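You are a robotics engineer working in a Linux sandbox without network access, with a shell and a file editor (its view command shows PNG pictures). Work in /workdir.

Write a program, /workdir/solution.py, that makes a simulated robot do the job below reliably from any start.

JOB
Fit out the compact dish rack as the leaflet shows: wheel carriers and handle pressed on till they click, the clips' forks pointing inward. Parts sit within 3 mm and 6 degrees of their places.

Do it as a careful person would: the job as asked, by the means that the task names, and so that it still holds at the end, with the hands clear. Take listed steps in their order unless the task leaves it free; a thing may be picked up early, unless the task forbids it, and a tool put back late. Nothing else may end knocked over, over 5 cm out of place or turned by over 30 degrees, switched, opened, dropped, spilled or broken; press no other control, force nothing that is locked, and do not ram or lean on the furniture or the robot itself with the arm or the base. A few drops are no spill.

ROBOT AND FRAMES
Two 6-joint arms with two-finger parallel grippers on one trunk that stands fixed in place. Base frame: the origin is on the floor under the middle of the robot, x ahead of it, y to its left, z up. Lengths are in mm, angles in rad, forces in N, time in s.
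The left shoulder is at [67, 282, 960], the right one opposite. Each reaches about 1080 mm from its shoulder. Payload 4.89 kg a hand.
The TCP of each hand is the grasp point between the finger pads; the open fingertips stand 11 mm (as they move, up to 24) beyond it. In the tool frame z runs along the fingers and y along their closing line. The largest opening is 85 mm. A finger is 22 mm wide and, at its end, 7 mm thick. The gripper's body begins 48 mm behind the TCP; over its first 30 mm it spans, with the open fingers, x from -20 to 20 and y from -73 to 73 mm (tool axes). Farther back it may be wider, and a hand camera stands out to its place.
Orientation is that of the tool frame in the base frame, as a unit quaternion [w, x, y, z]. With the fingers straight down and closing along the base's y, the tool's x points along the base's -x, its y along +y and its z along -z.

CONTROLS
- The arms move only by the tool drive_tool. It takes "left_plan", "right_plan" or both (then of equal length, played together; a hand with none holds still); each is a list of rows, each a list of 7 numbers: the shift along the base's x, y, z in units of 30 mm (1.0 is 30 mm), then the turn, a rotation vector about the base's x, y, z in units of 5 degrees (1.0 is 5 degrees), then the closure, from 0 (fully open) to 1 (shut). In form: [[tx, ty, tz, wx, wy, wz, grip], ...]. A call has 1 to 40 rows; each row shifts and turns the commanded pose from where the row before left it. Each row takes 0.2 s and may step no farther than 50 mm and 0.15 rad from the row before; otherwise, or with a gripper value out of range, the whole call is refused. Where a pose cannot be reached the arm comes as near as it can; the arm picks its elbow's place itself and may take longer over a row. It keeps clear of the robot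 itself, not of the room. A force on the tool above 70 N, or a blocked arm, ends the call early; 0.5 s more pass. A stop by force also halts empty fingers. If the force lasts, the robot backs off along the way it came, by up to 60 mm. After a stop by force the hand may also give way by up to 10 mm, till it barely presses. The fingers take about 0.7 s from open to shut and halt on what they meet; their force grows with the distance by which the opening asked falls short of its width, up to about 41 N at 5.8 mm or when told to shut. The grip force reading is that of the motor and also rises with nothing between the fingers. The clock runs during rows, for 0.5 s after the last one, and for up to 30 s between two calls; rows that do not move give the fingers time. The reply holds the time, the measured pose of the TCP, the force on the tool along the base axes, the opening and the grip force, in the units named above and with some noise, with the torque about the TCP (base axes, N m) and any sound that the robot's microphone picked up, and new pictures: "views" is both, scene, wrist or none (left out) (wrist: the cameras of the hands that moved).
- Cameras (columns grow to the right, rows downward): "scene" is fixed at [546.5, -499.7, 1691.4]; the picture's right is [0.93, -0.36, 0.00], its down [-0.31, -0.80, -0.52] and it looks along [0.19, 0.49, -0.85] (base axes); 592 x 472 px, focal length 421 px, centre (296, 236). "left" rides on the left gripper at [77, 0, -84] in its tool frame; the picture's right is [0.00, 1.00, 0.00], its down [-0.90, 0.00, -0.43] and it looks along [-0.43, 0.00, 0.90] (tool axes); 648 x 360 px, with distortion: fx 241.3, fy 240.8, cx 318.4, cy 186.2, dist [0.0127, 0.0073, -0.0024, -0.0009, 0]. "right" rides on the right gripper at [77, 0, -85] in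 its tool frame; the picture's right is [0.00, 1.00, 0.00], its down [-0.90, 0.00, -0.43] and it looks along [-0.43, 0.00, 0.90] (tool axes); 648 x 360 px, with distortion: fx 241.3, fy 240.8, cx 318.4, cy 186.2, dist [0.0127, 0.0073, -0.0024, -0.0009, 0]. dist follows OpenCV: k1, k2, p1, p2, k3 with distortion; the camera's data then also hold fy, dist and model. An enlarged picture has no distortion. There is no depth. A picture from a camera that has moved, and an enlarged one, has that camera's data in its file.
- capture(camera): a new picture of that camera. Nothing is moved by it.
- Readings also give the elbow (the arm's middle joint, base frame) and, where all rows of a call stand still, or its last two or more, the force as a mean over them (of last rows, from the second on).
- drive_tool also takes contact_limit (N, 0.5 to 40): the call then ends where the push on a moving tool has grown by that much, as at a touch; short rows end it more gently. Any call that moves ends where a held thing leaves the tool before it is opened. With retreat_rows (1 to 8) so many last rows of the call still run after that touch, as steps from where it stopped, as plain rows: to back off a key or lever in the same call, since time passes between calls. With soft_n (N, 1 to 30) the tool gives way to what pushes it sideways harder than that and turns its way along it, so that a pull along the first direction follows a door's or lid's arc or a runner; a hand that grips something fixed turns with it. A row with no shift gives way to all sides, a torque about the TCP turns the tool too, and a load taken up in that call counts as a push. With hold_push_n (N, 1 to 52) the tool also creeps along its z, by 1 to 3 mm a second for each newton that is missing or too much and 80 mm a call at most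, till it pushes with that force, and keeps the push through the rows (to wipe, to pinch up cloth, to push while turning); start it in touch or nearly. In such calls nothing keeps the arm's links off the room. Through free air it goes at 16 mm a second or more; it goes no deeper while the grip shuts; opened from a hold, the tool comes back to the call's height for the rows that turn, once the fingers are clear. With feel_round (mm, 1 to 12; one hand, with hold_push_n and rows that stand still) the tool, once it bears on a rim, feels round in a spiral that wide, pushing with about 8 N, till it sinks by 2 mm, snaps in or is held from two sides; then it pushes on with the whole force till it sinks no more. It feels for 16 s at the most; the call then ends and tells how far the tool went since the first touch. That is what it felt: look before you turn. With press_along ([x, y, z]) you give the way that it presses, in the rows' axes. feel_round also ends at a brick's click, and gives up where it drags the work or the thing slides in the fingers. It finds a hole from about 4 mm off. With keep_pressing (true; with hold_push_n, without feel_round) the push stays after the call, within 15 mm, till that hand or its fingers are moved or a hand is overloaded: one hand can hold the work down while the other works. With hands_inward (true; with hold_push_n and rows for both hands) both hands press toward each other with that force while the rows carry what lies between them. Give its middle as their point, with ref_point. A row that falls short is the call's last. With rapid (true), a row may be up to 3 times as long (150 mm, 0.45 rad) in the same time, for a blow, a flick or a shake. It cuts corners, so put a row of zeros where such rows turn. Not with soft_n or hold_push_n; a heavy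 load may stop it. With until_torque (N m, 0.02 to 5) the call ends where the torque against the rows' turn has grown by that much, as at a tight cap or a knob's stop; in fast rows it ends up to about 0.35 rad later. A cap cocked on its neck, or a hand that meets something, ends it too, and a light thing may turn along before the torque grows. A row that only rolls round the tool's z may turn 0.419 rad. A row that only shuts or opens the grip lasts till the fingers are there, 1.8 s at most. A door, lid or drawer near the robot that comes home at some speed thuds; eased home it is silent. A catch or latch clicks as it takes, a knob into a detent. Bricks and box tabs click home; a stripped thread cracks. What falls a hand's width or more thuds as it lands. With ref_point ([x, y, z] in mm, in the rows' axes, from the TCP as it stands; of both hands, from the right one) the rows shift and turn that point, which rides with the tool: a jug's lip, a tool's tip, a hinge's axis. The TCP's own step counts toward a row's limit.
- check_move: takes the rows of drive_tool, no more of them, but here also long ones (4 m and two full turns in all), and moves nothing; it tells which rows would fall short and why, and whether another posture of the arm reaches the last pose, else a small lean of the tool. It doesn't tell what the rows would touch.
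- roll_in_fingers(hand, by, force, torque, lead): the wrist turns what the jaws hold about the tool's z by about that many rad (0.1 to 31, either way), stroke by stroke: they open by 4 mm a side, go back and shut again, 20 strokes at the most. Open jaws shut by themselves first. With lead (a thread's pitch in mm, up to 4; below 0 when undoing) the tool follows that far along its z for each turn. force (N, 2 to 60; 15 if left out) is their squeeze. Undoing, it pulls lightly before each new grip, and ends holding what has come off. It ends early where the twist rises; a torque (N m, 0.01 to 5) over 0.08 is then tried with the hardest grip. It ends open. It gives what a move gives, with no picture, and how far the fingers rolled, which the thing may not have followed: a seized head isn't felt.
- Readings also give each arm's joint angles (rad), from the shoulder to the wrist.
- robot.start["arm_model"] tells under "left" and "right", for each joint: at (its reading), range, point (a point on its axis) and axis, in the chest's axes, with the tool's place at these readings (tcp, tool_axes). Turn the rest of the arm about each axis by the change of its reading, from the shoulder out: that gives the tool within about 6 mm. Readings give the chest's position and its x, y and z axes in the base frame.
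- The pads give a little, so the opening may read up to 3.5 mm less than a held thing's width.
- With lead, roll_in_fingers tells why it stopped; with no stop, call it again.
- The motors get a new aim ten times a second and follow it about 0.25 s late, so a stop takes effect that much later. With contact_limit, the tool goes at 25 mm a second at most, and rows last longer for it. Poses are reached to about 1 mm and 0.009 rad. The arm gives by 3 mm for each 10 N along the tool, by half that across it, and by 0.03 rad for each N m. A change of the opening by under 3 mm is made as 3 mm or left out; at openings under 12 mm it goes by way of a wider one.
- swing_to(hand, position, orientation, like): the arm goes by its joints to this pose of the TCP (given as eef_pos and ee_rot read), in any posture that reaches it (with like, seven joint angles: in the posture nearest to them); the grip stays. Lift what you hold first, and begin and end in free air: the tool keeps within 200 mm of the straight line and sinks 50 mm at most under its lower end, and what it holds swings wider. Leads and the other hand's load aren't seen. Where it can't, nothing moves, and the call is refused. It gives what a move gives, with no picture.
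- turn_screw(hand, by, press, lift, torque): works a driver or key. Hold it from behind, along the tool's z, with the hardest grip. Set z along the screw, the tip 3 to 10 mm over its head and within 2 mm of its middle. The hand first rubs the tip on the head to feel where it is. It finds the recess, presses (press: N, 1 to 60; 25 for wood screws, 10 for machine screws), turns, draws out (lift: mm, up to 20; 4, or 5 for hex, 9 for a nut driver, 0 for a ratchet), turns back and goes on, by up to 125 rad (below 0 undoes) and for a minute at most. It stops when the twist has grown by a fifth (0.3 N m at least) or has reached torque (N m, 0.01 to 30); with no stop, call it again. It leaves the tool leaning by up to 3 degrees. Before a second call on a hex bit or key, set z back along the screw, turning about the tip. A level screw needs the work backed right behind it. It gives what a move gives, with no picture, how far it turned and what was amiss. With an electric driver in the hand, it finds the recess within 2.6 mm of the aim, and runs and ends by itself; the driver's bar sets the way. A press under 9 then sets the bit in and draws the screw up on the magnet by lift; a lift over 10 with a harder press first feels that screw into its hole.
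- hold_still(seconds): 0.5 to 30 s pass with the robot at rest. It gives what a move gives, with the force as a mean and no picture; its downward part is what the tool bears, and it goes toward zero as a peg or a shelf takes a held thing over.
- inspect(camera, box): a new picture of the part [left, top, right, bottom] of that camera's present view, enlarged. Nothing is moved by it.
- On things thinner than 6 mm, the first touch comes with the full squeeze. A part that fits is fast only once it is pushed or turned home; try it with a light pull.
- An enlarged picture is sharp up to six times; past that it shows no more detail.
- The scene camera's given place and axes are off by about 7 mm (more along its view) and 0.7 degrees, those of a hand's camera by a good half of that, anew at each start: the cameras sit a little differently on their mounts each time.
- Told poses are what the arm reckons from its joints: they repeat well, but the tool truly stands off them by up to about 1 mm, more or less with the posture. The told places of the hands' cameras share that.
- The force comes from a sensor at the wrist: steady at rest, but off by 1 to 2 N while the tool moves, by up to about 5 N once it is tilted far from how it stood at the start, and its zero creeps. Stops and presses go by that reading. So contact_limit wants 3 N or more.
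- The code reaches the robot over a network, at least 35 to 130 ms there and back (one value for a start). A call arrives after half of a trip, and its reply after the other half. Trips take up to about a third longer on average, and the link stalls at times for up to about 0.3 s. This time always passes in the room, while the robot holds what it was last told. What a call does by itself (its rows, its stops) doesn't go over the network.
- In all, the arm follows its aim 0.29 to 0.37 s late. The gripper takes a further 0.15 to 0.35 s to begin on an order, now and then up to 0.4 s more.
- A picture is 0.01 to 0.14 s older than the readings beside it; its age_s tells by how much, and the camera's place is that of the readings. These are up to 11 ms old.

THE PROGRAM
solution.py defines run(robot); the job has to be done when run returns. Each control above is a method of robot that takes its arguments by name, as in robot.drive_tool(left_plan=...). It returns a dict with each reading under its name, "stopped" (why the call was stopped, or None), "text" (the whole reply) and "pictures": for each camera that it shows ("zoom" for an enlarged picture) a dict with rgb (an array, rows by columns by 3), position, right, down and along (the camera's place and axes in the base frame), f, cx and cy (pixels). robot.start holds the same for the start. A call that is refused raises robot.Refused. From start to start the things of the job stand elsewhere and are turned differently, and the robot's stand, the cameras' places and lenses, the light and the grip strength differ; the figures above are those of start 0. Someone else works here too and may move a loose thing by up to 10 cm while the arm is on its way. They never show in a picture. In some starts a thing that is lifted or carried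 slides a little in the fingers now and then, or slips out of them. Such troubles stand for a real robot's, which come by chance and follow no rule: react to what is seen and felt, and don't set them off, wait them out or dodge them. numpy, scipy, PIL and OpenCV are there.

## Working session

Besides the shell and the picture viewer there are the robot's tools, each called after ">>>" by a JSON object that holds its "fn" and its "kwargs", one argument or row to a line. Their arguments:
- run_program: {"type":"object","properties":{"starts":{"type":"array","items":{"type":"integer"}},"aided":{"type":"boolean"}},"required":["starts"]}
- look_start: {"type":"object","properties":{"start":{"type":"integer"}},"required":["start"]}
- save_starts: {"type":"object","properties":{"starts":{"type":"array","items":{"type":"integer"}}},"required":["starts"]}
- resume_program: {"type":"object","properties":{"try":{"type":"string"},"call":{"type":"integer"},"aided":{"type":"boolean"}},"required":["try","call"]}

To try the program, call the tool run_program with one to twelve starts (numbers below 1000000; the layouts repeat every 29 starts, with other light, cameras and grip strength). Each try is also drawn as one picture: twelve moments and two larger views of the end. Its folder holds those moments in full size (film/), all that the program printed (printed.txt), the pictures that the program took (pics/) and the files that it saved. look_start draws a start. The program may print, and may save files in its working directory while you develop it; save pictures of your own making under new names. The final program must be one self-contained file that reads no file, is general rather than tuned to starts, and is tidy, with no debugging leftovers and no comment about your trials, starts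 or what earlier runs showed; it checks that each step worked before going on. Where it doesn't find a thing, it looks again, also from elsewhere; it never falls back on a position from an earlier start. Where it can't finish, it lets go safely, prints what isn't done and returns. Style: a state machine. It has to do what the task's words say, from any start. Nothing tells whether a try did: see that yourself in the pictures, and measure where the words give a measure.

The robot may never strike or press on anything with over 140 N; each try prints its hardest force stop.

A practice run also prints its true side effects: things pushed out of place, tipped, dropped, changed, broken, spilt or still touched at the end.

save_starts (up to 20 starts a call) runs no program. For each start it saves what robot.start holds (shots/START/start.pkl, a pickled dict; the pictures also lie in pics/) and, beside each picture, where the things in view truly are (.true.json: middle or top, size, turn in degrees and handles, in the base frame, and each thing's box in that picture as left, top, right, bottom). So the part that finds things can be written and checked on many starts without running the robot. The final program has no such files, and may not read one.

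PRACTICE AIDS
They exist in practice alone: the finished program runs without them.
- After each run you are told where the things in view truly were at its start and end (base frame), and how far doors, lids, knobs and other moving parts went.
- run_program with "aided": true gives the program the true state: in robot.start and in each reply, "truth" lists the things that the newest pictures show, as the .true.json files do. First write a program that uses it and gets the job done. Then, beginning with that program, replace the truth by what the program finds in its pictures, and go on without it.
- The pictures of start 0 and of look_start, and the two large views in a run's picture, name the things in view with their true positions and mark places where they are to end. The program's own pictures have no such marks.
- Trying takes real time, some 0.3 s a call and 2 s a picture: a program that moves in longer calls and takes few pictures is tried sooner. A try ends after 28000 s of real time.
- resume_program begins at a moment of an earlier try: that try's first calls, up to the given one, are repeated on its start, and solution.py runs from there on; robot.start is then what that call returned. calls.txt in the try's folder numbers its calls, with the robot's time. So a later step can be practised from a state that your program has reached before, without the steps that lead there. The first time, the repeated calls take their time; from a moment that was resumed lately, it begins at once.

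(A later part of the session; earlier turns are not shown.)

```bash
cd /workdir && ls runs | tail -20; cat stats.py; cat st.py
```

```text
014_start3
014_start4
014_start5
014_start6
014_start7
014_start8
014_start9
015_start2
016_start13
016_start14
016_start15
016_start16
016_start17
016_start18
016_start19
016_start2
016_start5
016_start6
016_start8
016_start9
import re,sys,glob,collections,numpy as np
R=collections.defaultdict(list)
for f in sorted(sum([glob.glob(f'runs/{r}_start*/log.txt') for r in sys.argv[1].split(',')],[])):
    cur=None
    for l in open(f):
        m=re.search(r'MOVE (.*?) (left|right) .*> (\S+) w(\d+) tilt (\S+)',l)
        if m: mv=m.groups()
        if '== insert' in l: cur=[]; R[mv[0]].append((f.split('/')[1][9:],mv,cur))
        elif '==' in l: cur=None
        m=re.search(r'     (\w+) off \[(.*?)\]',l)
        if m and cur is not None and m.group(1)!='above': cur.append((m.group(1),np.array(m.group(2).split(),float),'snap' in l))
for k in R:
    if len(sys.argv)>2 and k[:4] not in sys.argv[2]: continue
    direct=[c for _,_,c in R[k] if c and not any(t in('felt','probe') for t,_,_ in c)]
    E=np.array([c[-1][1] for c in direct])
    print(k,len(R[k]),'direct',len(direct),'end mean',E.mean(0).round(1),'sd',E.std(0).round(1),'zmax',E[:,2].max())
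    for s,mv,c in R[k]:
        if c and (any(t in('felt','probe') for t,_,_ in c) or c[-1][1][2]>3): print('    ',s,mv[1][0],mv[2],'w'+mv[3],mv[4],' '.join('%s(%.1f %.1f %.1f)%s'%(t[0],*v,'*'*sn) for t,v,sn in c))
"""load dev states"""
import gzip,pickle,sys,time,glob,numpy as np
src=''.join(open(f).read() for f in sorted(glob.glob('/workdir/src/*.py')))
open('/tmp/allsrc.py','w').write(src)
log=show=log_move=log_arm=log_stock=lambda *a:None
exec(compile(src,'/tmp/allsrc.py','exec'))
from PIL import Image
np.set_printoptions(precision=2,suppress=True,linewidth=200,legacy='1.25')
class FakeRobot:
    def __init__(s,n): s.start=pickle.load(open(f'/workdir/shots/{n}/start.pkl','rb'))
def state(run,call):
    n=int(run.split('start')[1]); d=pickle.load(gzip.open(f'/workdir/runs/{run}/state{call:03d}.gz'))
    j=Job(FakeRobot(n%29 if n>19 else n)); sc=j.scene
    sc.rack,sc.table,sc.holder,sc.top,sc.strangers=d['rack'],d['table'],d['holder'],d['top'],d['strangers'].astype(np.float32)
    for k,p,pr,seat in d['parts']:
        sc.parts.append(Part(LEAFLET_ORDER[k],p,pr)); sc.parts[-1].seat=seat
    for a,m in zip(j.arms,d['mounts']): a.mount=m
    return j
def setpose(a,T):
    q=Rotation.from_matrix(T[:3,:3]).as_quat(); a.reply={**a.reply,a.side+'_ee_rot':np.roll(q,1),a.side+'_eef_pos':T[:3,3]}; a.aim=T
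SOL={k.name:k.solids for k in LEAFLET_ORDER}; SOL['rack']=RACK; SOL['holder']=HOLDER
def look(run,n):
    pic,tool,mount,width,name,pose0,pose,sc=pickle.load(open(f'/workdir/runs/{run}/look{n:03d}.pkl','rb'))
    v=View(pic,np.eye(4),mount,width); v.tool=tool
    return v,SOL[name],pose0,pose,[Body(SOL[n],p) for n,p in sc]
def survey(run,call):
    V=[]
    for pic,tool,mount,width in pickle.load(open(f'/workdir/runs/{run}/survey{call:03d}.pkl','rb')):
        v=View(pic,np.eye(4),mount,width); v.tool=tool; V.append(v)
    return V
def draw(view,bodies,scenery=(),scale=1,gain=1.5,edges=None):
    im=(255*(np.clip(view.rgb-5,0,255)/255)**(1/gain)).astype(np.uint8)
    im=cv2.resize(im,None,fx=scale,fy=scale,interpolation=cv2.INTER_CUBIC)
    for b in bodies:
        p,n,c=outline(view,b,[view.fingers]+[s for s in scenery if s is not b])
        if not len(p): continue
        px=view.project(p)[0]
        col=np.tile((255,0,0),(len(p),1))
        if edges:
            _,pl,st=edge_strengths(view,p,n,c,8); sc=view.focal/view.project(p)[1]
            ok=((np.abs(pl)<1.3*(.7+.25*sc)[:,None])&(st>.15)).any(1); col[ok]=(0,255,0)
        for q,k in zip((px+.5)*scale-.5,col): cv2.circle(im,tuple(np.round(q).astype(int)),0 if scale<2 else 1,tuple(int(v) for v in k),-1)
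    return im
def tile(ims,cols,out='/tmp/s.png'):
    h=max(i.shape[0] for i in ims); w=max(i.shape[1] for i in ims)
    W=np.zeros((h*((len(ims)+cols-1)//cols),w*cols,3),np.uint8)
    for j,i in enumerate(ims):
        if i.ndim==2: i=np.dstack([i]*3)
        W[h*(j//cols):h*(j//cols)+i.shape[0],w*(j%cols):w*(j%cols)+i.shape[1]]=i
    Image.fromarray(W).save(out)
```

```bash
cd /workdir && cat runs/016_start2/log.txt | cut -c1-210 | sed -n 20,175p
```

```text
[43]     HEARD snap None
[43]     pressed off [0.13 0.02 1.02] 0.4deg F [-4.  -1.  15.1] M [-0.07  0.03  0.02] w 36.0  snap
[44]     eased off [0.13 0.02 1.02] 0.4deg F [-0.4 -0.3  2.1] M [ 0.   -0.11  0.02] w 36.0  
[44] == release
[46] == verify
[48]     look#3 wheel carrier shift [ 0.37 -0.17  0.48] rot [ 0.18 -0.07 -0.34] support 0.94 n 152
[48] == choose
[48] MOVE wheel carrier right r1(646,-208) > r0(738,-258) w36 tilt 60/30 cost 8.3
[48] == approach
[50]     look#4 wheel carrier shift [-1.97 -1.62 -0.81] rot [ 0.01 -0.    0.25] support 0.96 n 208
[50] == grasp
[55]     down off [-0.25  0.84 -0.5 ] 0.4deg F [-0.7 -0.9  1.3] M [0.01 0.17 0.07] w 46.4  
[56]     table off [-0.35  0.94 -1.8 ] 0.3deg F [ 0.1 -0.3  2.3] M [-0.05  0.22  0.07] w 46.4 contact 
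[58]     shut off [-0.35  0.84  0.2 ] 0.3deg F [ 0.1 -0.9  1.5] M [0.02 0.23 0.12] w 36.0  
[59] == carry
[61]     look#5 wheel carrier shift [-0.86 -0.24 -1.7 ] rot [-0.01 -0.65 -0.3 ] support 0.94 n 162
[61] == set_down
[65]     set off [ 0.02  0.42 -0.88] 0.3deg F [-0.1  0.   0.7] M [ 0.04 -0.01  0.  ] w 36.0 contact 
[65] == release
[67] == choose
[67] MOVE wheel carrier right r0(737,-257) > S1 w36 tilt 0/0 cost 1.7
[67] == approach
[70]     look#6 wheel carrier shift [ 0.26 -0.52 -0.68] rot [-0.   -0.08  0.22] support 0.94 n 214
[70] == grasp
[75]     down off [-0.35  0.61 -0.2 ] 0.3deg F [ 0.1 -0.2  1.5] M [0.04 0.02 0.01] w 46.0  
[76]     shut off [-0.35  0.61  0.  ] 0.3deg F [ 0.  -0.3  1.4] M [0.05 0.01 0.01] w 36.0  
[77] == carry
[79]     look#7 wheel carrier shift [-0.61 -1.33 -2.54] rot [0.7  0.42 0.09] support 0.73 n 160
[79] == insert
[80]     look#8 rack shift [-1.14  0.36 -1.06] rot [ 0.   -0.03 -0.  ] support 0.86 n 376
[84]     in off [ 0.62 -0.49  8.57] 0.6deg F [ 0.3 -0.3  1. ] M [-0.04 -0.06  0.03] w 36.0 contact 
[89]     probe off [-0.18 -1.99  8.87] 0.3deg F [-0.1  0.4 -0.7] M [-0.13 -0.03  0.01] w 36.0 contact 
[94]     probe off [ 0.82 -0.49  8.97] 0.5deg F [-0.5 -0.4 -1.7] M [-0.04 -0.03  0.04] w 36.0 contact 
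[97]     probe off [ 0.42 -3.99 16.67] 0.5deg F [-0.2 -1.1 -0.9] M [0.03 0.06 0.  ] w 36.0 contact 
[102]     probe off [0.82 0.01 9.07] 0.4deg F [-1.  -1.5 -2.1] M [ 0.12 -0.13  0.  ] w 36.0 contact 
[105]     probe off [ 0.62 -0.89  9.17] 0.3deg F [ 0.  -0.1 -1.7] M [ 0.09 -0.1  -0.01] w 36.0 contact 
[106]     felt off [-1.48 -3.09  9.17] 2.0deg F [ 0.  -0.1  0.5] M [ 0.06  0.07 -0.01] w 36.0 stopped in row 3 (right hand): it sank and bears again, or is held from two sides; the commanded pose is now the mea
[107] == carry
[109]     look#9 wheel carrier shift [ 0.83 -1.85 -2.98] rot [-4.83 -0.75  1.08] support 0.83 n 161
[109] == insert
[110]     look#10 rack shift [ 2.17 -0.28 -0.12] rot [ 0.03 -0.04  0.13] support 0.27 n 387
[114]     in off [ 0.21 -0.34 12.45] 0.3deg F [-0.9 -1.6 -1. ] M [0.22 0.08 0.29] w 36.0 contact 
[119]     probe off [-0.49 -1.64 12.15] 0.2deg F [-1.5 -0.1 -1. ] M [ 0.01 -0.01  0.19] w 36.0 contact 
[124]     probe off [-0.09 -0.14 12.35] 0.4deg F [-2.2 -1.4 -0.8] M [0.03 0.03 0.19] w 36.0 contact 
[129]     probe off [ 0.91 -4.14 16.35] 0.5deg F [-2.   0.2  3.7] M [-0.03  0.01  0.02] w 36.0 contact 
[134]     probe off [ 0.31  0.66 12.15] 0.8deg F [-1.1 -2.8 -1.6] M [0.21 0.1  0.26] w 36.0 contact 
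[138]     probe off [-0.29 -0.74 12.35] 0.5deg F [ 0.1 -1.1 -2.2] M [0.23 0.06 0.27] w 36.0 contact 
[139]     felt off [ 1.31 -5.04 11.15] 3.3deg F [-0.6  0.6  0.2] M [0.15 0.19 0.37] w 36.0 stopped in row 3 (right hand): it sank and bears again, or is held from two sides; the commanded pose is now the measur
[140] == carry
[142]     look#11 wheel carrier shift [-1.18 -2.05 -0.79] rot [-6.12  1.1  -0.95] support 0.85 n 151
[142] == insert
[143]     look#12 rack shift [ 1.24 -0.36 -0.39] rot [ 0.04 -0.04  0.08] support 0.24 n 446
[147]     in off [ 1.88 -2.85 12.06] 0.7deg F [ 0.3 -1.  -0.8] M [-0.12 -0.09 -0.07] w 36.0 contact 
[152]     probe off [ 1.48 -3.25 12.26] 0.8deg F [-0.5 -1.  -2.3] M [-0.05 -0.04 -0.05] w 36.0 contact 
[157]     probe off [ 2.38 -2.55 12.56] 0.9deg F [-0.1 -2.9 -2.2] M [ 0.16 -0.14 -0.03] w 36.0 contact 
[160]     probe off [ 0.48 -4.25 16.56] 0.5deg F [-0.9 -1.3 -1. ] M [ 0.02 -0.04 -0.07] w 36.0 contact 
[165]     probe off [ 2.78 -1.35 12.66] 0.9deg F [-0.3 -2.8 -2.5] M [ 0.18 -0.09  0.04] w 36.0 contact 
[170]     probe off [ 1.38 -1.45 12.76] 0.9deg F [-0.4 -1.6 -1.4] M [-0.06 -0.06 -0.02] w 36.0 contact 
[171]     felt off [ 4.68 -5.45 12.06] 4.0deg F [1.1 0.1 3.3] M [ 0.04 -0.18 -0.02] w 36.0  
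[172] == carry
[174]     look#13 wheel carrier shift [-0.15 -1.77 -0.87] rot [-5.04  0.14 -0.19] support 0.84 n 170
[174] == insert
[175]     look#14 rack shift [ 2.68 -0.7   0.41] rot [-0.04  0.01  0.09] support 0.27 n 489
[179]     in off [ 0.67 -1.91 11.83] 0.5deg F [ 0.3 -2.   0. ] M [-0.03 -0.04 -0.03] w 36.0 contact 
[181]     probe off [ 1.17 -2.01 12.03] 0.4deg F [-0.5 -0.8 -0.7] M [ 0.   -0.02 -0.03] w 36.0 contact 
[186]     probe off [ 1.27 -1.01 11.73] 0.6deg F [-0.2 -1.6 -1.8] M [ 0.04 -0.07  0.01] w 36.0 contact 
[189]     probe off [ 1.67 -4.71 15.53] 0.7deg F [-2.  -0.8  3.2] M [ 0.14  0.08 -0.01] w 36.0 contact 
[194]     probe off [ 1.47 -0.61 11.83] 0.4deg F [ 1.  -2.  -2.1] M [0.03 0.06 0.04] w 36.0 contact 
[199]     probe off [ 0.27 -0.91 11.83] 0.4deg F [-0.7 -1.8 -0.1] M [ 0.03 -0.06 -0.04] w 36.0 contact 
[200]     felt off [ 4.47 -5.81 10.43] 4.2deg F [ 11.  -12.7   3.3] M [-0.37 -0.58 -0.08] w 36.0  
[201] TROUBLE the wheel carrier doesn't go home
[202] == recover
[203] == carry
[205]     look#15 wheel carrier shift [ 0.45 -1.27 -0.85] rot [-1.23 -0.23  0.45] support 0.93 n 180
[205] == set_down
[208]     set off [ 0.3   0.41 -0.55] 0.4deg F [-0.7 -1.2  1.2] M [ 0.18 -0.05  0.03] w 36.0 contact 
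[208] == release
[210] == choose
[210] MOVE wheel carrier right r0(670,-227) > S1 w36 tilt 0/0 cost 1.7
[210] == approach
[213]     look#16 wheel carrier shift [-0.61  0.25 -0.73] rot [-0.04  0.07 -0.93] support 0.91 n 213
[213] == grasp
[217]     down off [-0.83 -0.09  0.66] 0.3deg F [-0.7 -0.9  1. ] M [ 0.12 -0.09  0.02] w 46.4  
[218]     shut off [-0.93 -0.09  0.86] 0.3deg F [-0.8 -0.7  1.2] M [ 0.12 -0.08  0.02] w 36.0  
[219] == carry
[221]     look#17 wheel carrier shift [-0.06  0.2   0.08] rot [-1.41  0.08 -0.16] support 0.70 n 110
[221] == insert
[222]     look#18 rack shift [-0.18 -2.91  0.41] rot [-0.05 -0.02 -0.2 ] support 0.28 n 540
[226]     in off [ 0.03 -0.42 22.08] 0.5deg F [ 0.3 -1.1  2.7] M [0.18 0.01 0.01] w 36.0 contact 
[231]     probe off [-0.17  2.18 22.28] 0.4deg F [-0.9 -0.9  1.9] M [ 0.13 -0.14  0.01] w 36.0 contact 
[234]     probe off [-0.07 -2.22 22.18] 0.1deg F [-1.5 -0.5  2.2] M [ 0.08 -0.13  0.02] w 36.0 contact 
[239]     probe off [-0.27  3.68 22.28] 0.3deg F [ 0.3 -0.5  1.6] M [0.08 0.01 0.02] w 36.0 contact 
[244]     probe off [ 0.03 -4.02 21.98] 0.2deg F [-1.1 -0.9  1.4] M [ 0.13 -0.07  0.  ] w 36.0 contact 
[249]     probe off [-0.37  0.48 22.18] 0.2deg F [-0.3 -0.4  2.1] M [0.07 0.04 0.  ] w 36.0 contact 
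[250]     felt off [-2.37 -5.92 21.88] 0.5deg F [ 5.4 -3.3  7.5] M [ 0.13 -0.2  -0.08] w 36.0  
[251] == carry
[253]     look#19 wheel carrier shift [0.17 0.11 0.19] rot [-0.27 -0.16 -0.45] support 0.71 n 96
[253] == insert
[254]     look#20 rack shift [-0.25 -1.78  0.44] rot [-0.02 -0.01 -0.27] support 0.28 n 542
[258]     in off [ 2.06 -0.82 20.99] 0.6deg F [-3.   0.2 14.7] M [ 0.11 -0.13  0.  ] w 36.0 contact 
[263]     probe off [-0.74  1.48 21.59] 0.3deg F [-4.2 -0.6 12.8] M [ 0.08  0.   -0.02] w 36.0 contact 
[268]     probe off [ 0.06 -0.82 22.39] 0.1deg F [-0.6 -0.5  0.7] M [ 0.01 -0.07  0.  ] w 36.0 contact 
[272]     probe off [-0.44  4.18 22.69] 0.4deg F [-0.2 -0.8  1.3] M [ 0.1  -0.05  0.  ] w 36.0 contact 
[277]     probe off [-0.04 -3.32 22.39] 0.2deg F [-0.3 -0.8  0.5] M [ 0.11 -0.07  0.01] w 36.0 contact 
[282]     probe off [-0.04  0.08 22.69] 0.2deg F [-1.7 -1.2  3.9] M [ 0.11 -0.16 -0.01] w 36.0 contact 
[283]     felt off [-5.44  3.18 22.29] 0.8deg F [-2.4 -5.   9.5] M [ 0.06 -0.06 -0.08] w 36.0  
[284] == carry
[286]     look#21 wheel carrier shift [-0.07 -0.04  0.32] rot [-0.28  0.07  0.05] support 0.59 n 84
[286] == insert
[287]     look#22 rack shift [-1.9 -1.2  0.1] rot [ 0.01 -0.   -0.44] support 0.31 n 522
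[291]     in off [ 1.06 -0.84 21.1 ] 1.1deg F [-3.9  2.4 13.8] M [ 0.31 -0.04  0.03] w 36.0 contact 
[296]     probe off [-0.34  0.76 21.7 ] 0.8deg F [-5.3  0.6 12.3] M [ 0.19 -0.19  0.03] w 36.0 contact 
[301]     probe off [-0.54 -1.84 23.4 ] 0.4deg F [-1.1 -0.8  2.8] M [ 0.1   0.   -0.01] w 36.0 contact 
[304]     probe off [-0.54  3.16 23.1 ] 0.3deg F [-4.5 -1.9  8.7] M [ 0.13 -0.08 -0.03] w 36.0 contact 
[309]     probe off [-0.14 -3.34 23.1 ] 0.4deg F [-2.1 -0.8  3.2] M [ 0.07 -0.11 -0.01] w 36.0 contact 
[314]     probe off [-1.04  0.16 23.3 ] 0.1deg F [-0.9 -0.7  1.9] M [ 0.12 -0.12  0.  ] w 36.0 contact 
[315]     felt off [-6.04  2.96 22.9 ] 0.5deg F [-3.3 -3.   7.6] M [-0.01 -0.22 -0.06] w 36.0  
[316] == carry
[318]     look#23 wheel carrier shift [-0.34  0.05  0.24] rot [-0.27  0.24 -0.01] support 0.66 n 81
[318] == insert
[319]     look#24 rack shift [-0.42 -1.58  0.42] rot [ 0.01 -0.01 -0.2 ] support 0.33 n 535
[323]     in off [ 0.63 -0.7  21.06] 0.7deg F [-4.1  0.6 14. ] M [ 0.14 -0.18 -0.01] w 36.0 contact 
[328]     probe off [ 0.23  0.5  23.36] 0.4deg F [-0.4 -0.4  2.5] M [ 0.09 -0.05 -0.01] w 36.0 contact 
[333]     probe off [-0.67 -2.   23.16] 0.4deg F [-0.3 -0.5  1.1] M [ 0.05  0.   -0.01] w 36.0 contact 
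[338]     probe off [ 0.13  3.5  23.46] 0.3deg F [-0.7 -0.5  2.1] M [ 0.02  0.02 -0.01] w 36.0 contact 
[343]     probe off [-0.57 -2.9  22.96] 0.3deg F [-0.9 -0.1  2. ] M [-0.02 -0.06 -0.01] w 36.0 contact 
[346]     probe off [-0.17  0.   23.16] 0.5deg F [-0.7 -0.3  1.4] M [ 0.02 -0.04 -0.01] w 36.0 contact 
[347]     felt off [ 3.03 -1.3   9.66] 1.6deg F [-1.5  0.6  4.8] M [0.09 0.04 0.01] w 36.0 stopped in row 3 (right hand): it sank and bears again, or is held from two sides; the commanded pose is now the measur
[348] TROUBLE the wheel carrier doesn't go home
[349] == recover
[350] == carry
[352]     look#25 wheel carrier shift [-1.8  -1.88 -2.3 ] rot [-3.01  4.04  0.42] support 0.70 n 160
[352] == set_down
[355]     set off [-0.6   0.07 27.89] 0.1deg F [ 0.2  0.2 -3. ] M [0.09 0.   0.  ] w 36.0 contact 
[355] TROUBLE something is in the way of setting down the wheel carrier
[356] == recover
[357] == carry
[358]     HEARD thud stopped in row 36 (right hand): the held thing left the tool; the commanded pose is now the measured one
[358] TROUBLE the wheel carrier slipped out
[359] == recover
[361] == survey
[384]   fitted wheel carrier 0 1.4 0.05 273
[384] stock {'wheel carrier': 2} divi.r0^(866,-187)0.81 divi.r0^(869,-227)0.79 tine.r0(859,343)0.78 divi.r0^(872,-267)0.77 whee.r1(983,29)0.73 tine.r0(800,347)0.73 tine.r0(655,381)0.71 clip.r0(1013,-255)0.70 ti
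[384] == choose
[384] MOVE wheel carrier right r1(770,-393) > r0(638,-218) w36 tilt 45/45 cost 8.3
[384] == approach
[386]     look#26 wheel carrier shift [-0.73  0.92 -1.2 ] rot [-0.03 -0.02 -0.07] support 0.94 n 195
[386] == grasp
[389]     down off [ 0.05 -0.2  -0.39] 0.3deg F [-0.6 -0.5 -0.8] M [-0.02 -0.03  0.1 ] w 46.4  
[390]     table off [ 0.25 -0.2  -4.69] 0.3deg F [ 0.2 -0.3  0.5] M [-0.02  0.05  0.03] w 46.4 contact 
[392]     shut off [ 0.05 -0.2  -2.49] 0.1deg F [-0.7  0.  -1.6] M [-0.15 -0.08  0.05] w 36.0  
[393] == carry
[395]     look#27 wheel carrier shift [-0.31 -0.07 -0.75] rot [-0.19 -0.31  0.11] support 0.90 n 188
[395] == set_down
[398]     set off [-0.28 -0.62 -0.93] 0.2deg F [ 0.  -0.3  0.7] M [0.07 0.14 0.03] w 36.0 contact 
[398] == release
```

```bash
cd /workdir && python3 stats.py 016 | cut -c1-260
```

```text
wheel carrier 41 direct 33 end mean [ 0.3 -0.1 -1.3] sd [0.4 0.4 3.3] zmax 1.96
     2 r S1 w36 0/0 i(0.6 -0.5 8.6) p(-0.2 -2.0 8.9) p(0.8 -0.5 9.0) p(0.4 -4.0 16.7) p(0.8 0.0 9.1) p(0.6 -0.9 9.2) f(-1.5 -3.1 9.2)
     2 r S1 w36 0/0 i(0.2 -0.3 12.4) p(-0.5 -1.6 12.2) p(-0.1 -0.1 12.3) p(0.9 -4.1 16.4) p(0.3 0.7 12.2) p(-0.3 -0.7 12.3) f(1.3 -5.0 11.2)
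     2 r S1 w36 0/0 i(1.9 -2.9 12.1) p(1.5 -3.2 12.3) p(2.4 -2.5 12.6) p(0.5 -4.2 16.6) p(2.8 -1.4 12.7) p(1.4 -1.4 12.8) f(4.7 -5.5 12.1)
     2 r S1 w36 0/0 i(0.7 -1.9 11.8) p(1.2 -2.0 12.0) p(1.3 -1.0 11.7) p(1.7 -4.7 15.5) p(1.5 -0.6 11.8) p(0.3 -0.9 11.8) f(4.5 -5.8 10.4)
     2 r S1 w36 0/0 i(0.0 -0.4 22.1) p(-0.2 2.2 22.3) p(-0.1 -2.2 22.2) p(-0.3 3.7 22.3) p(0.0 -4.0 22.0) p(-0.4 0.5 22.2) f(-2.4 -5.9 21.9)
     2 r S1 w36 0/0 i(2.1 -0.8 21.0) p(-0.7 1.5 21.6) p(0.1 -0.8 22.4) p(-0.4 4.2 22.7) p(-0.0 -3.3 22.4) p(-0.0 0.1 22.7) f(-5.4 3.2 22.3)
     2 r S1 w36 0/0 i(1.1 -0.8 21.1) p(-0.3 0.8 21.7) p(-0.5 -1.8 23.4) p(-0.5 3.2 23.1) p(-0.1 -3.3 23.1) p(-1.0 0.2 23.3) f(-6.0 3.0 22.9)
     2 r S1 w36 0/0 i(0.6 -0.7 21.1) p(0.2 0.5 23.4) p(-0.7 -2.0 23.2) p(0.1 3.5 23.5) p(-0.6 -2.9 23.0) p(-0.2 0.0 23.2) f(3.0 -1.3 9.7)
tine row 30 direct 29 end mean [ 0.1  0.3 -0.2] sd [0.3 0.4 0.8] zmax 2.82
     15 l S0 w12 15/15 i(0.6 0.9 7.2) p(-1.9 -0.3 11.6) p(1.6 -0.1 10.5) p(-2.8 0.1 12.8) p(3.0 0.3 11.8) p(0.1 0.4 1.2) p(0.2 0.5 1.1) e(0.3 0.5 1.2)
basket 6 direct 6 end mean [ 0.  -0.  -0.3] sd [0.6 0.1 0.5] zmax 0.72
divider 24 direct 16 end mean [0.4 0.2 1.5] sd [0.5 0.6 0.9] zmax 2.88
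     14 r S2 w6 1/0 i(0.0 1.0 71.1) p(0.5 1.8 71.0) p(0.7 -1.7 71.2) p(-0.4 2.8 70.6) p(-0.2 -4.0 71.2) p(0.7 0.7 70.5) f(0.1 -3.7 68.3)
     14 r S2 w6 1/0 i(-0.1 -0.7 70.0) p(0.2 2.1 73.3) p(0.3 -1.7 69.8) p(-1.0 3.9 73.5) p(0.5 -3.4 72.5) p(-0.1 -0.6 2.6) p(-0.1 -0.7 2.5) p(-0.1 -0.8 2.5) e(-0.1 -0.8 2.5)
     15 r S2 w6 2/0 i(-0.2 0.2 71.5) p(0.4 1.9 71.3) p(-0.4 -1.1 71.5) p(-0.1 3.4 71.0) p(-0.4 -3.0 71.5) p(0.2 0.2 71.2) f(-3.9 -1.8 68.8)
     15 r S2 w6 2/0 i(-1.2 -0.2 69.8) p(-0.3 1.6 69.3) p(0.2 -1.5 70.1) p(-0.5 3.4 69.3) p(0.2 -3.3 70.3) p(-0.3 -0.1 69.6) f(-2.4 -4.9 66.9)
     15 r S2 w6 2/0 i(0.1 0.5 69.2) p(0.3 1.8 69.2) p(-0.5 -1.8 69.3) p(0.4 3.6 69.1) p(0.1 -3.2 69.4) p(-0.3 -0.3 69.2) f(-0.9 -4.7 66.7)
     6 r S0 w6 1/0 i(-0.1 0.2 75.9) p(-0.4 1.2 75.5) p(0.2 -2.0 75.9) p(-0.4 3.3 75.4) p(-0.4 -3.6 75.8) p(0.1 0.2 75.5) f(4.8 -1.9 72.8)
     6 r S0 w6 1/0 i(0.2 -0.0 74.7) p(-0.7 1.9 74.3) p(-0.1 -2.4 75.4) p(0.1 3.6 74.0) p(0.1 -4.0 75.7) p(-0.3 -0.0 74.7) f(3.9 0.9 71.0)
     6 r S1 w6 2/0 i(0.1 1.2 68.3) p(0.4 1.3 68.2) p(-0.4 -1.8 71.0) p(0.5 3.2 0.9) p(0.5 3.1 0.9) p(0.6 3.1 0.8) e(0.6 3.2 0.9)
clip 12 direct 9 end mean [0.1 0.2 0.1] sd [0.3 0.4 0.6] zmax 1.39
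     14 r S0 w20 30/30 i(0.1 0.8 15.8) p(-1.8 0.3 0.7) p(-1.8 0.3 0.7) e(-1.8 0.3 0.7)
     5 r S0 w20 30/30 i(-0.2 -0.0 17.2) p(-2.6 0.4 1.1) p(-2.6 0.4 1.1) e(-2.8 0.5 1.0)
     8 r S1 w20 30/30 i(0.9 -0.0 13.8) p(1.6 0.7 14.5) p(-1.5 -0.1 17.7) p(4.5 0.3 17.3) p(-3.8 -0.3 17.6) p(0.3 0.3 1.5) p(0.1 0.3 1.3) e(-0.0 0.3 1.3)
handle 6 direct 6 end mean [-0.2 -0.4 -0.8] sd [0.6 0.2 1.2] zmax 1.21
```

```bash
cd /workdir && for s in 14 15 6; do echo "#### $s"; awk '/MOVE divider/{p=1} /MOVE clip/{p=0} p' runs/016_start$s/log.txt | grep -v '== \(grasp\|release\|choose\|approach\|verify\)' | grep -v 'probe off' | cut -c1-170; done
```

```text
#### 14
[254] MOVE divider right r0(887,-195) > S0 w6 tilt 2/0 cost 0.4
[256]     look#42 divider shift [-0.63 -1.14 -0.13] rot [ 0.42 -0.24 -0.59] support 1.00 n 47
[259]     down off [-0.26  0.17 -0.24] 0.3deg F [ 0.2 -0.2  0.4] M [0.02 0.02 0.02] w 17.6  
[260]     shut off [-0.26  0.27 -0.14] 0.4deg F [0.8 0.1 0.2] M [-0.01  0.1   0.02] w 6.0  
[261] == carry
[263]     look#43 divider shift [ 0.67  0.24 -0.47] rot [-0.03 -0.75 -0.11] support 0.70 n 42
[263] == insert
[264]     look#44 basket shift [ 1.68 -1.18 -1.08] rot [-0.11  0.03  0.2 ] support 0.68 n 479
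[268]     in off [ 0.04 -0.07  0.13] 0.2deg F [0.6 0.1 1.1] M [-0.09  0.08  0.01] w 6.0 contact 
[272]     look#45 divider shift [0.81 0.21 0.15] rot [-0.04  0.26  0.18] support 1.00 n 49
[272] MOVE divider right r0(869,-273) > S1 w6 tilt 2/0 cost 0.9
[274]     look#46 divider shift [-1.03 -1.18 -0.12] rot [-0.2  -0.21  0.06] support 0.98 n 61
[278]     down off [ 0.37 -0.22  0.17] 0.2deg F [0.5 0.4 0.2] M [-0.06  0.08  0.01] w 17.6  
[279]     shut off [ 0.37 -0.22  0.27] 0.2deg F [ 0.3  0.6 -0.1] M [-0.1   0.04  0.02] w 6.0  
[280] == carry
[282]     look#47 divider shift [ 0.68 -0.34 -0.55] rot [-0.52 -0.2  -1.02] support 0.98 n 47
[282] == insert
[283]     look#48 basket shift [ 1.59 -1.22 -1.26] rot [-0.04  0.02  0.19] support 0.73 n 601
[285]     in off [-0.33  0.03  0.54] 0.4deg F [0.8 0.5 0.7] M [-0.12  0.08  0.02] w 6.0 contact 
[286]     pressed off [-0.23  0.23  0.44] 0.5deg F [-0.2  1.   5.7] M [-0.24  0.12  0.01] w 6.0  
[287]     eased off [-0.23  0.23  0.54] 0.4deg F [0.6 0.3 0.7] M [-0.09  0.07  0.02] w 6.0  
[291]     look#49 divider shift [ 0.21 -0.07  0.34] rot [0.02 0.27 0.53] support 0.98 n 50
[291] MOVE divider right r0(878,-234) > S2 w6 tilt 1/0 cost 0.4
[293]     look#50 divider shift [-0.66 -0.98 -0.14] rot [ 0.38 -0.26 -0.45] support 0.98 n 47
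[296]     down off [-0.05  0.62  0.13] 0.3deg F [ 0.9  0.2 -0.1] M [-0.03  0.11  0.03] w 17.6  
[297]     shut off [0.05 0.62 0.23] 0.3deg F [ 0.8  0.4 -0.1] M [-0.05  0.09  0.03] w 6.0  
[298] == carry
[300]     look#51 divider shift [0.62 5.83 0.54] rot [ 5.03 -0.23 -0.9 ] support 0.69 n 50
[300] == insert
[301]     look#52 basket shift [ 0.81 -1.34 -1.33] rot [-0.05  0.09  0.44] support 0.70 n 478
[305]     in off [ 0.02  0.98 71.06] 0.3deg F [1.  1.  0.8] M [-0.1   0.07  0.01] w 6.0 contact 
[331]     felt off [ 0.12 -3.72 68.26] 1.6deg F [2.2 0.2 6.6] M [-0.38  0.01  0.03] w 6.0  
[332] == carry
[334]     look#53 divider shift [ 0.49 -8.39  0.37] rot [-6.29 -0.22 -0.41] support 0.75 n 42
[334] == carry
[336]     look#54 divider shift [-0.02  0.1   0.04] rot [0.05 0.38 0.01] support 0.93 n 42
[336] == insert
[337]     look#55 basket shift [ 2.14 -0.7  -1.36] rot [-0.07  0.06  0.11] support 0.69 n 492
[341]     in off [-0.13 -0.68 69.95] 0.4deg F [ 0.6  0.5 -0.5] M [-0.08  0.09  0.01] w 6.0 contact 
[364]     pressed off [-0.13 -0.68  2.55] 0.5deg F [ 0.2 -0.4  4. ] M [ 0.01  0.2  -0.09] w 6.0  
[365]     pressed off [-0.13 -0.78  2.55] 0.5deg F [-1.8 -1.  10. ] M [ 0.07  0.19 -0.1 ] w 6.0  
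[366]     eased off [-0.13 -0.78  2.55] 0.4deg F [1.2 0.1 0.5] M [ 0.03  0.17 -0.06] w 6.0  
[370]     look#56 divider shift [ 0.23 -0.46  0.49] rot [0.09 0.17 0.25] support 1.00 n 42
#### 15
[351] MOVE divider right r0(934,-279) > S1 w6 tilt 1/0 cost 0.8
[353]     look#49 divider shift [ 0.08 -0.65 -0.03] rot [ 0.9  -0.04 -0.51] support 0.97 n 48
[357]     down off [ 0.03 -0.02 -0.3 ] 0.2deg F [0.3 0.4 0.3] M [-0.06  0.03  0.  ] w 18.1  
[358]     shut off [ 0.03 -0.02 -0.2 ] 0.5deg F [0.  0.5 0.1] M [-0.04 -0.01  0.  ] w 6.1  
[359] == carry
[361]     look#50 divider shift [-0.53 -0.33 -0.92] rot [-0.87  0.07  0.78] support 0.93 n 44
[361] == insert
[362]     look#51 basket shift [ 0.51  0.04 -1.62] rot [-0.01 -0.05 -0.12] support 0.80 n 593
[364]     in off [ 0.06 -0.17  1.51] 0.2deg F [-0.2 -0.2  1.6] M [ 0.   -0.02  0.01] w 6.1 contact 
[365]     pressed off [ 0.06 -0.07  1.51] 0.2deg F [-0.9  0.2  4.9] M [-0.08 -0.02 -0.01] w 6.1  
[366]     pressed off [0.16 0.13 1.41] 0.2deg F [-0.9  0.  10.2] M [-0.16  0.12 -0.02] w 6.1  
[367]     eased off [0.26 0.23 1.41] 0.2deg F [-0.4  0.   1.7] M [ 0.   -0.04  0.01] w 6.1  
[371]     look#52 divider shift [-0.38 -0.92  0.76] rot [ 0.19 -0.29 -0.47] support 1.00 n 47
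[371] MOVE divider right r0(933,-319) > S2 w6 tilt 2/0 cost 0.9
[373]     look#53 divider shift [-0.12 -0.98 -0.06] rot [ 0.56 -0.05 -0.33] support 0.98 n 61
[377]     down off [ 0.49  0.22 -0.05] 0.3deg F [-0.4 -0.7  0.7] M [ 0.11 -0.05  0.01] w 18.4  
[378]     shut off [-0.01 -0.58  0.25] 0.3deg F [-0.2 -0.4  1.1] M [ 0.07 -0.03  0.  ] w 6.1  
[379] == carry
[381]     look#54 divider shift [-0.68  4.55  0.3 ] rot [3.86 0.45 1.07] support 0.50 n 52
[381] == insert
[382]     look#55 basket shift [ 0.28 -0.79 -1.41] rot [-0.03 -0.05 -0.39] support 0.75 n 471
[384]     in off [-0.18  0.25 71.45] 0.2deg F [ 0.  -0.2  2.3] M [ 0.04 -0.01  0.02] w 6.1 contact 
[404]     felt off [-3.88 -1.75 68.75] 1.2deg F [ 3.2 -0.4  9.7] M [-0.36 -0.24  0.1 ] w 6.1  
[405] == carry
[407]     look#56 divider shift [ 0.18  4.92 -0.4 ] rot [ 3.69 -0.33 -0.32] support 0.39 n 57
[407] == insert
[408]     look#57 basket shift [-0.85 -0.47 -1.09] rot [-0.02 -0.01  0.03] support 0.69 n 491
[412]     in off [-1.2  -0.22 69.79] 0.2deg F [-0.1  0.5  1. ] M [ 0.   -0.06  0.02] w 6.1 contact 
[435]     felt off [-2.4  -4.92 66.89] 1.9deg F [ 1.9 -0.5  7.3] M [-0.27 -0.27  0.08] w 6.1  
[436] == carry
[438]     look#58 divider shift [  0.02 -11.8    0.59] rot [-9.03 -0.21 -0.29] support 0.49 n 41
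[438] == carry
[440]     look#59 divider shift [-0.06  5.92 -0.95] rot [ 4.18 -0.45  0.21] support 0.75 n 47
[440] == insert
[441]     look#60 basket shift [-0.5  -0.52 -0.93] rot [-0.06 -0.01  0.12] support 0.77 n 450
[445]     in off [ 0.14  0.46 69.23] 0.3deg F [0.7 0.4 0.6] M [-0.05  0.01  0.01] w 6.1 contact 
[465]     felt off [-0.86 -4.74 66.73] 1.4deg F [ 0.1 -1.4  8.7] M [-0.22 -0.13  0.02] w 6.1  
[466] TROUBLE the divider doesn't go home
[467] == recover
[468] == carry
[470]     look#61 divider shift [ 1.36  0.61 -0.61] rot [ 0.29 -0.88 -0.67] support 0.83 n 42
[470] == set_down
[474]     in off [ 0.45  0.03 17.42] 0.3deg F [-0.5 -0.5  1.7] M [ 0.08 -0.03  0.01] w 6.1 contact 
[498]     felt off [-3.95 -3.97  3.42] 1.5deg F [ 0.1 -0.3  2. ] M [ 0.06  0.04 -0.01] w 6.1 stopped in row 3 (right hand): it sank and bears again, or is held from two s
[500] MOVE divider right r0(933,-319) > S2 w6 tilt 2/0 cost 0.9
[503]     look#62 divider shift [ 3.72 -2.38  0.48] rot [-1.9   3.53  0.17] support 0.91 n 47
[503] MOVE divider right r0(934,-323) > S0 w6 tilt 12/15 cost 0.8
[505]     look#63 divider shift [-0.54  0.26 -0.14] rot [-0.01 -0.15 -0.11] support 0.94 n 47
[507]     down off [ 0.33 -0.05 -0.19] 0.3deg F [0.3 0.1 1.4] M [-0.01  0.1   0.02] w 18.1  
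[508]     shut off [ 0.33 -0.05 -0.09] 0.2deg F [ 0.1 -0.4  1.6] M [0.04 0.07 0.01] w 6.1  
[509] == carry
[511]     look#64 divider shift [-0.04  5.18  0.42] rot [ 4.03 -0.01 -0.07] support 0.93 n 47
[511] == insert
[512]     look#65 basket shift [ 0.95 -0.02 -1.24] rot [-0.04 -0.04  0.07] support 0.71 n 490
[516]     in off [-0.03 -0.61  2.61] 0.5deg F [ 0.1 -0.8 -0.1] M [ 0.12 -0.01 -0.01] w 6.1 contact 
[517]     pressed off [ 0.07 -0.61  2.61] 0.5deg F [-0.3 -0.9  3.5] M [0.09 0.06 0.  ] w 6.1  
[518]     pressed off [ 0.17 -0.61  2.61] 0.5deg F [-0.7 -0.7  9.1] M [0.03 0.15 0.01] w 6.1  
[519]     eased off [ 0.27 -0.61  2.61] 0.5deg F [ 0.4 -0.3  0.2] M [0.04 0.06 0.  ] w 6.1  
[523]     look#66 divider shift [ 0.19 -0.    0.23] rot [-0.   -0.04  0.27] support 0.95 n 40
[523] MOVE divider right r0(933,-239) > S2 w6 tilt 15/15 cost 0.9
[525]     look#67 divider shift [ 2.33 -4.    0.73] rot [ 2.97  3.32 -0.16] support 0.94 n 50
[525] MOVE divider right r0(933,-241) > S2 w6 tilt 12/15 cost 0.9
[527]     look#68 divider shift [ 0.17 -0.3  -0.03] rot [-0.16  0.04  0.24] support 0.94 n 46
[530]     down off [ 0.18 -0.02  0.25] 0.3deg F [0.3 0.1 0.7] M [-0.03  0.07  0.01] w 18.1  
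[531]     shut off [ 0.28 -0.22 -0.45] 0.3deg F [0.8 0.3 0.9] M [-0.07  0.14  0.03] w 6.1  
[532] == carry
[534]     look#69 divider shift [-0.72 -4.33  0.38] rot [-3.35  0.42  0.5 ] support 0.90 n 54
[534] == insert
[535]     look#70 basket shift [ 0.84 -0.46 -1.53] rot [ 0.01 -0.03  0.2 ] support 0.78 n 514
[539]     in off [1.   0.2  2.88] 0.1deg F [-0.2 -0.6  2.7] M [0.13 0.02 0.06] w 6.1 contact 
[540]     pressed off [1.1  0.3  2.88] 0.1deg F [-0.8 -0.8  5.6] M [0.1  0.05 0.05] w 6.1  
[541]     pressed off [1.2  0.4  2.88] 0.1deg F [-2.  -1.3 11.3] M [0.05 0.1  0.06] w 6.1  
[542]     eased off [1.1  0.4  2.88] 0.1deg F [-0.2 -0.7  1.9] M [0.12 0.01 0.05] w 6.1  
[546]     look#71 divider shift [-0.31 -0.06  0.2 ] rot [ 0.01 -0.54 -0.01] support 1.00 n 42
#### 6
[334] MOVE divider right r0(877,-191) > S0 w6 tilt 1/0 cost 0.4
[336]     look#47 divider shift [-0.29 -0.99 -0.1 ] rot [ 0.98 -0.22 -0.58] support 1.00 n 47
[339]     down off [ 0.07 -0.02 -0.07] 0.1deg F [-1.1  0.   0.3] M [ 0.   -0.15  0.01] w 17.6  
[340]     shut off [0.07 0.08 0.03] 0.1deg F [-1.   0.5  0.2] M [ 0.04 -0.14  0.02] w 5.9  
[341] == carry
[343]     look#48 divider shift [ 0.61  3.6  -0.3 ] rot [ 2.79 -0.26 -0.9 ] support 0.81 n 45
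[343] == insert
[344]     look#49 basket shift [-0.44 -2.04 -0.29] rot [-0.05 -0.04 -0.31] support 0.73 n 478
[348]     in off [-0.09  0.21 75.92] 0.4deg F [-1.1  0.2  0.1] M [-0.04 -0.15  0.02] w 5.9 contact 
[367]     felt off [ 4.81 -1.89 72.82] 1.9deg F [-2.3  0.1  6.4] M [-0.34  0.09  0.  ] w 5.9  
[368] == carry
[370]     look#50 divider shift [-0.22  4.66  0.26] rot [3.78 0.27 0.42] support 0.51 n 46
[370] == insert
[371]     look#51 basket shift [ 0.01 -1.76 -0.35] rot [-0.04 -0.05 -0.34] support 0.70 n 471
[374]     in off [ 0.24 -0.01 74.7 ] 0.3deg F [-1.   0.   0.9] M [-0.02 -0.13  0.03] w 5.9 contact 
[399]     felt off [ 3.94  0.89 71.  ] 1.6deg F [-2.8  0.2  7.5] M [-0.4   0.   -0.01] w 5.9  
[400] == carry
[402]     look#52 divider shift [  0.36 -14.32  -3.74] rot [-13.74  -0.17  -0.14] support 0.74 n 38
[402] == carry
[404]     look#53 divider shift [-0.02 -4.7  -1.26] rot [-4.18  0.25  0.06] support 0.86 n 43
[404] == insert
[405]     look#54 basket shift [ 0.79 -2.58 -0.14] rot [-0.05  0.03 -0.06] support 0.83 n 444
[409]     in off [-0.17  0.57  1.84] 0.2deg F [-0.4  0.2  0.2] M [ 0.01 -0.04  0.03] w 5.9 contact 
[410]     pressed off [-0.17  0.67  1.84] 0.2deg F [-1.1  0.   2.8] M [-0.01  0.    0.01] w 5.9  
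[411]     pressed off [-0.07  0.87  1.74] 0.2deg F [-1.9  0.1  8.3] M [-0.1   0.06  0.  ] w 5.9  
[412]     eased off [-0.07  0.77  1.84] 0.2deg F [-0.3  0.  -0.5] M [-0.02 -0.02  0.01] w 5.9  
[416]     look#55 divider shift [0.23 0.37 0.2 ] rot [-0.07  0.25  0.1 ] support 1.00 n 46
[416] MOVE divider right r0(872,-270) > S1 w6 tilt 2/0 cost 0.9
[418]     look#56 divider shift [-0.28 -0.68 -0.01] rot [ 0.05 -0.09 -0.41] support 0.98 n 47
[421]     down off [ 0.52  0.18 -0.79] 0.3deg F [-0.9  0.2  0. ] M [-0.04 -0.12  0.02] w 18.4  
[422]     shut off [ 0.62  0.28 -0.49] 0.5deg F [-0.7  0.  -0.3] M [-0.01 -0.12  0.03] w 5.9  
[423] == carry
[425]     look#57 divider shift [0.67 0.17 0.04] rot [ 0.25 -0.28 -1.07] support 0.64 n 51
[425] == insert
[426]     look#58 basket shift [ 0.86 -2.4  -0.49] rot [-0.08  0.   -0.08] support 0.74 n 607
[430]     in off [ 0.07  1.18 68.34] 0.3deg F [ 0.   0.7 -1. ] M [ 0.01 -0.08  0.  ] w 5.9 contact 
[446]     pressed off [0.47 3.08 0.94] 0.4deg F [-1.4 -0.5  5.6] M [-0.03 -0.02 -0.04] w 5.9  
[447]     pressed off [0.57 3.08 0.84] 0.4deg F [-2.4 -0.8  9.4] M [-0.03  0.   -0.05] w 5.9  
[448]     eased off [0.57 3.18 0.94] 0.4deg F [-0.3  0.   0.1] M [ 0.04 -0.07 -0.04] w 5.9  
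[452]     look#59 divider shift [ 0.93  0.63 -0.21] rot [-0.14  0.41  0.45] support 1.00 n 50
[452] MOVE divider right r0(875,-231) > S2 w6 tilt 1/0 cost 0.4
[454]     look#60 divider shift [-0.24 -0.43 -0.08] rot [ 0.82 -0.21 -0.39] support 1.00 n 47
[459]     down off [ 0.19 -0.08 -0.33] 0.3deg F [-0.1  0.4 -0.7] M [-0.07 -0.01  0.03] w 18.1  
[460]     shut off [ 0.19  0.02 -0.23] 0.3deg F [-0.1  0.7 -0.4] M [-0.05 -0.01  0.03] w 5.9  
[461] == carry
[463]     look#61 divider shift [ 0.76 -1.02 -0.08] rot [-0.84 -0.4  -1.06] support 0.98 n 42
[463] == insert
[464]     look#62 basket shift [ 1.21 -1.85 -0.57] rot [-0.1   0.06  0.34] support 0.67 n 481
[466]     in off [0.23 0.39 0.86] 0.2deg F [-0.3 -0.1  0. ] M [ 0.   -0.02  0.01] w 5.9 contact 
[467]     pressed off [0.23 0.49 0.86] 0.3deg F [-1.8  0.4  5.2] M [-0.18 -0.05 -0.01] w 5.9  
[468]     pressed off [0.23 0.79 0.76] 0.3deg F [-2.6  0.1  9.2] M [-0.25 -0.03 -0.03] w 5.9  
[469]     eased off [0.23 0.79 0.76] 0.3deg F [-0.3  0.  -0.4] M [ 0.   -0.04  0.03] w 5.9  
[473]     look#63 divider shift [0.73 0.21 0.2 ] rot [-0.04  0.29  0.41] support 1.00 n 45
```

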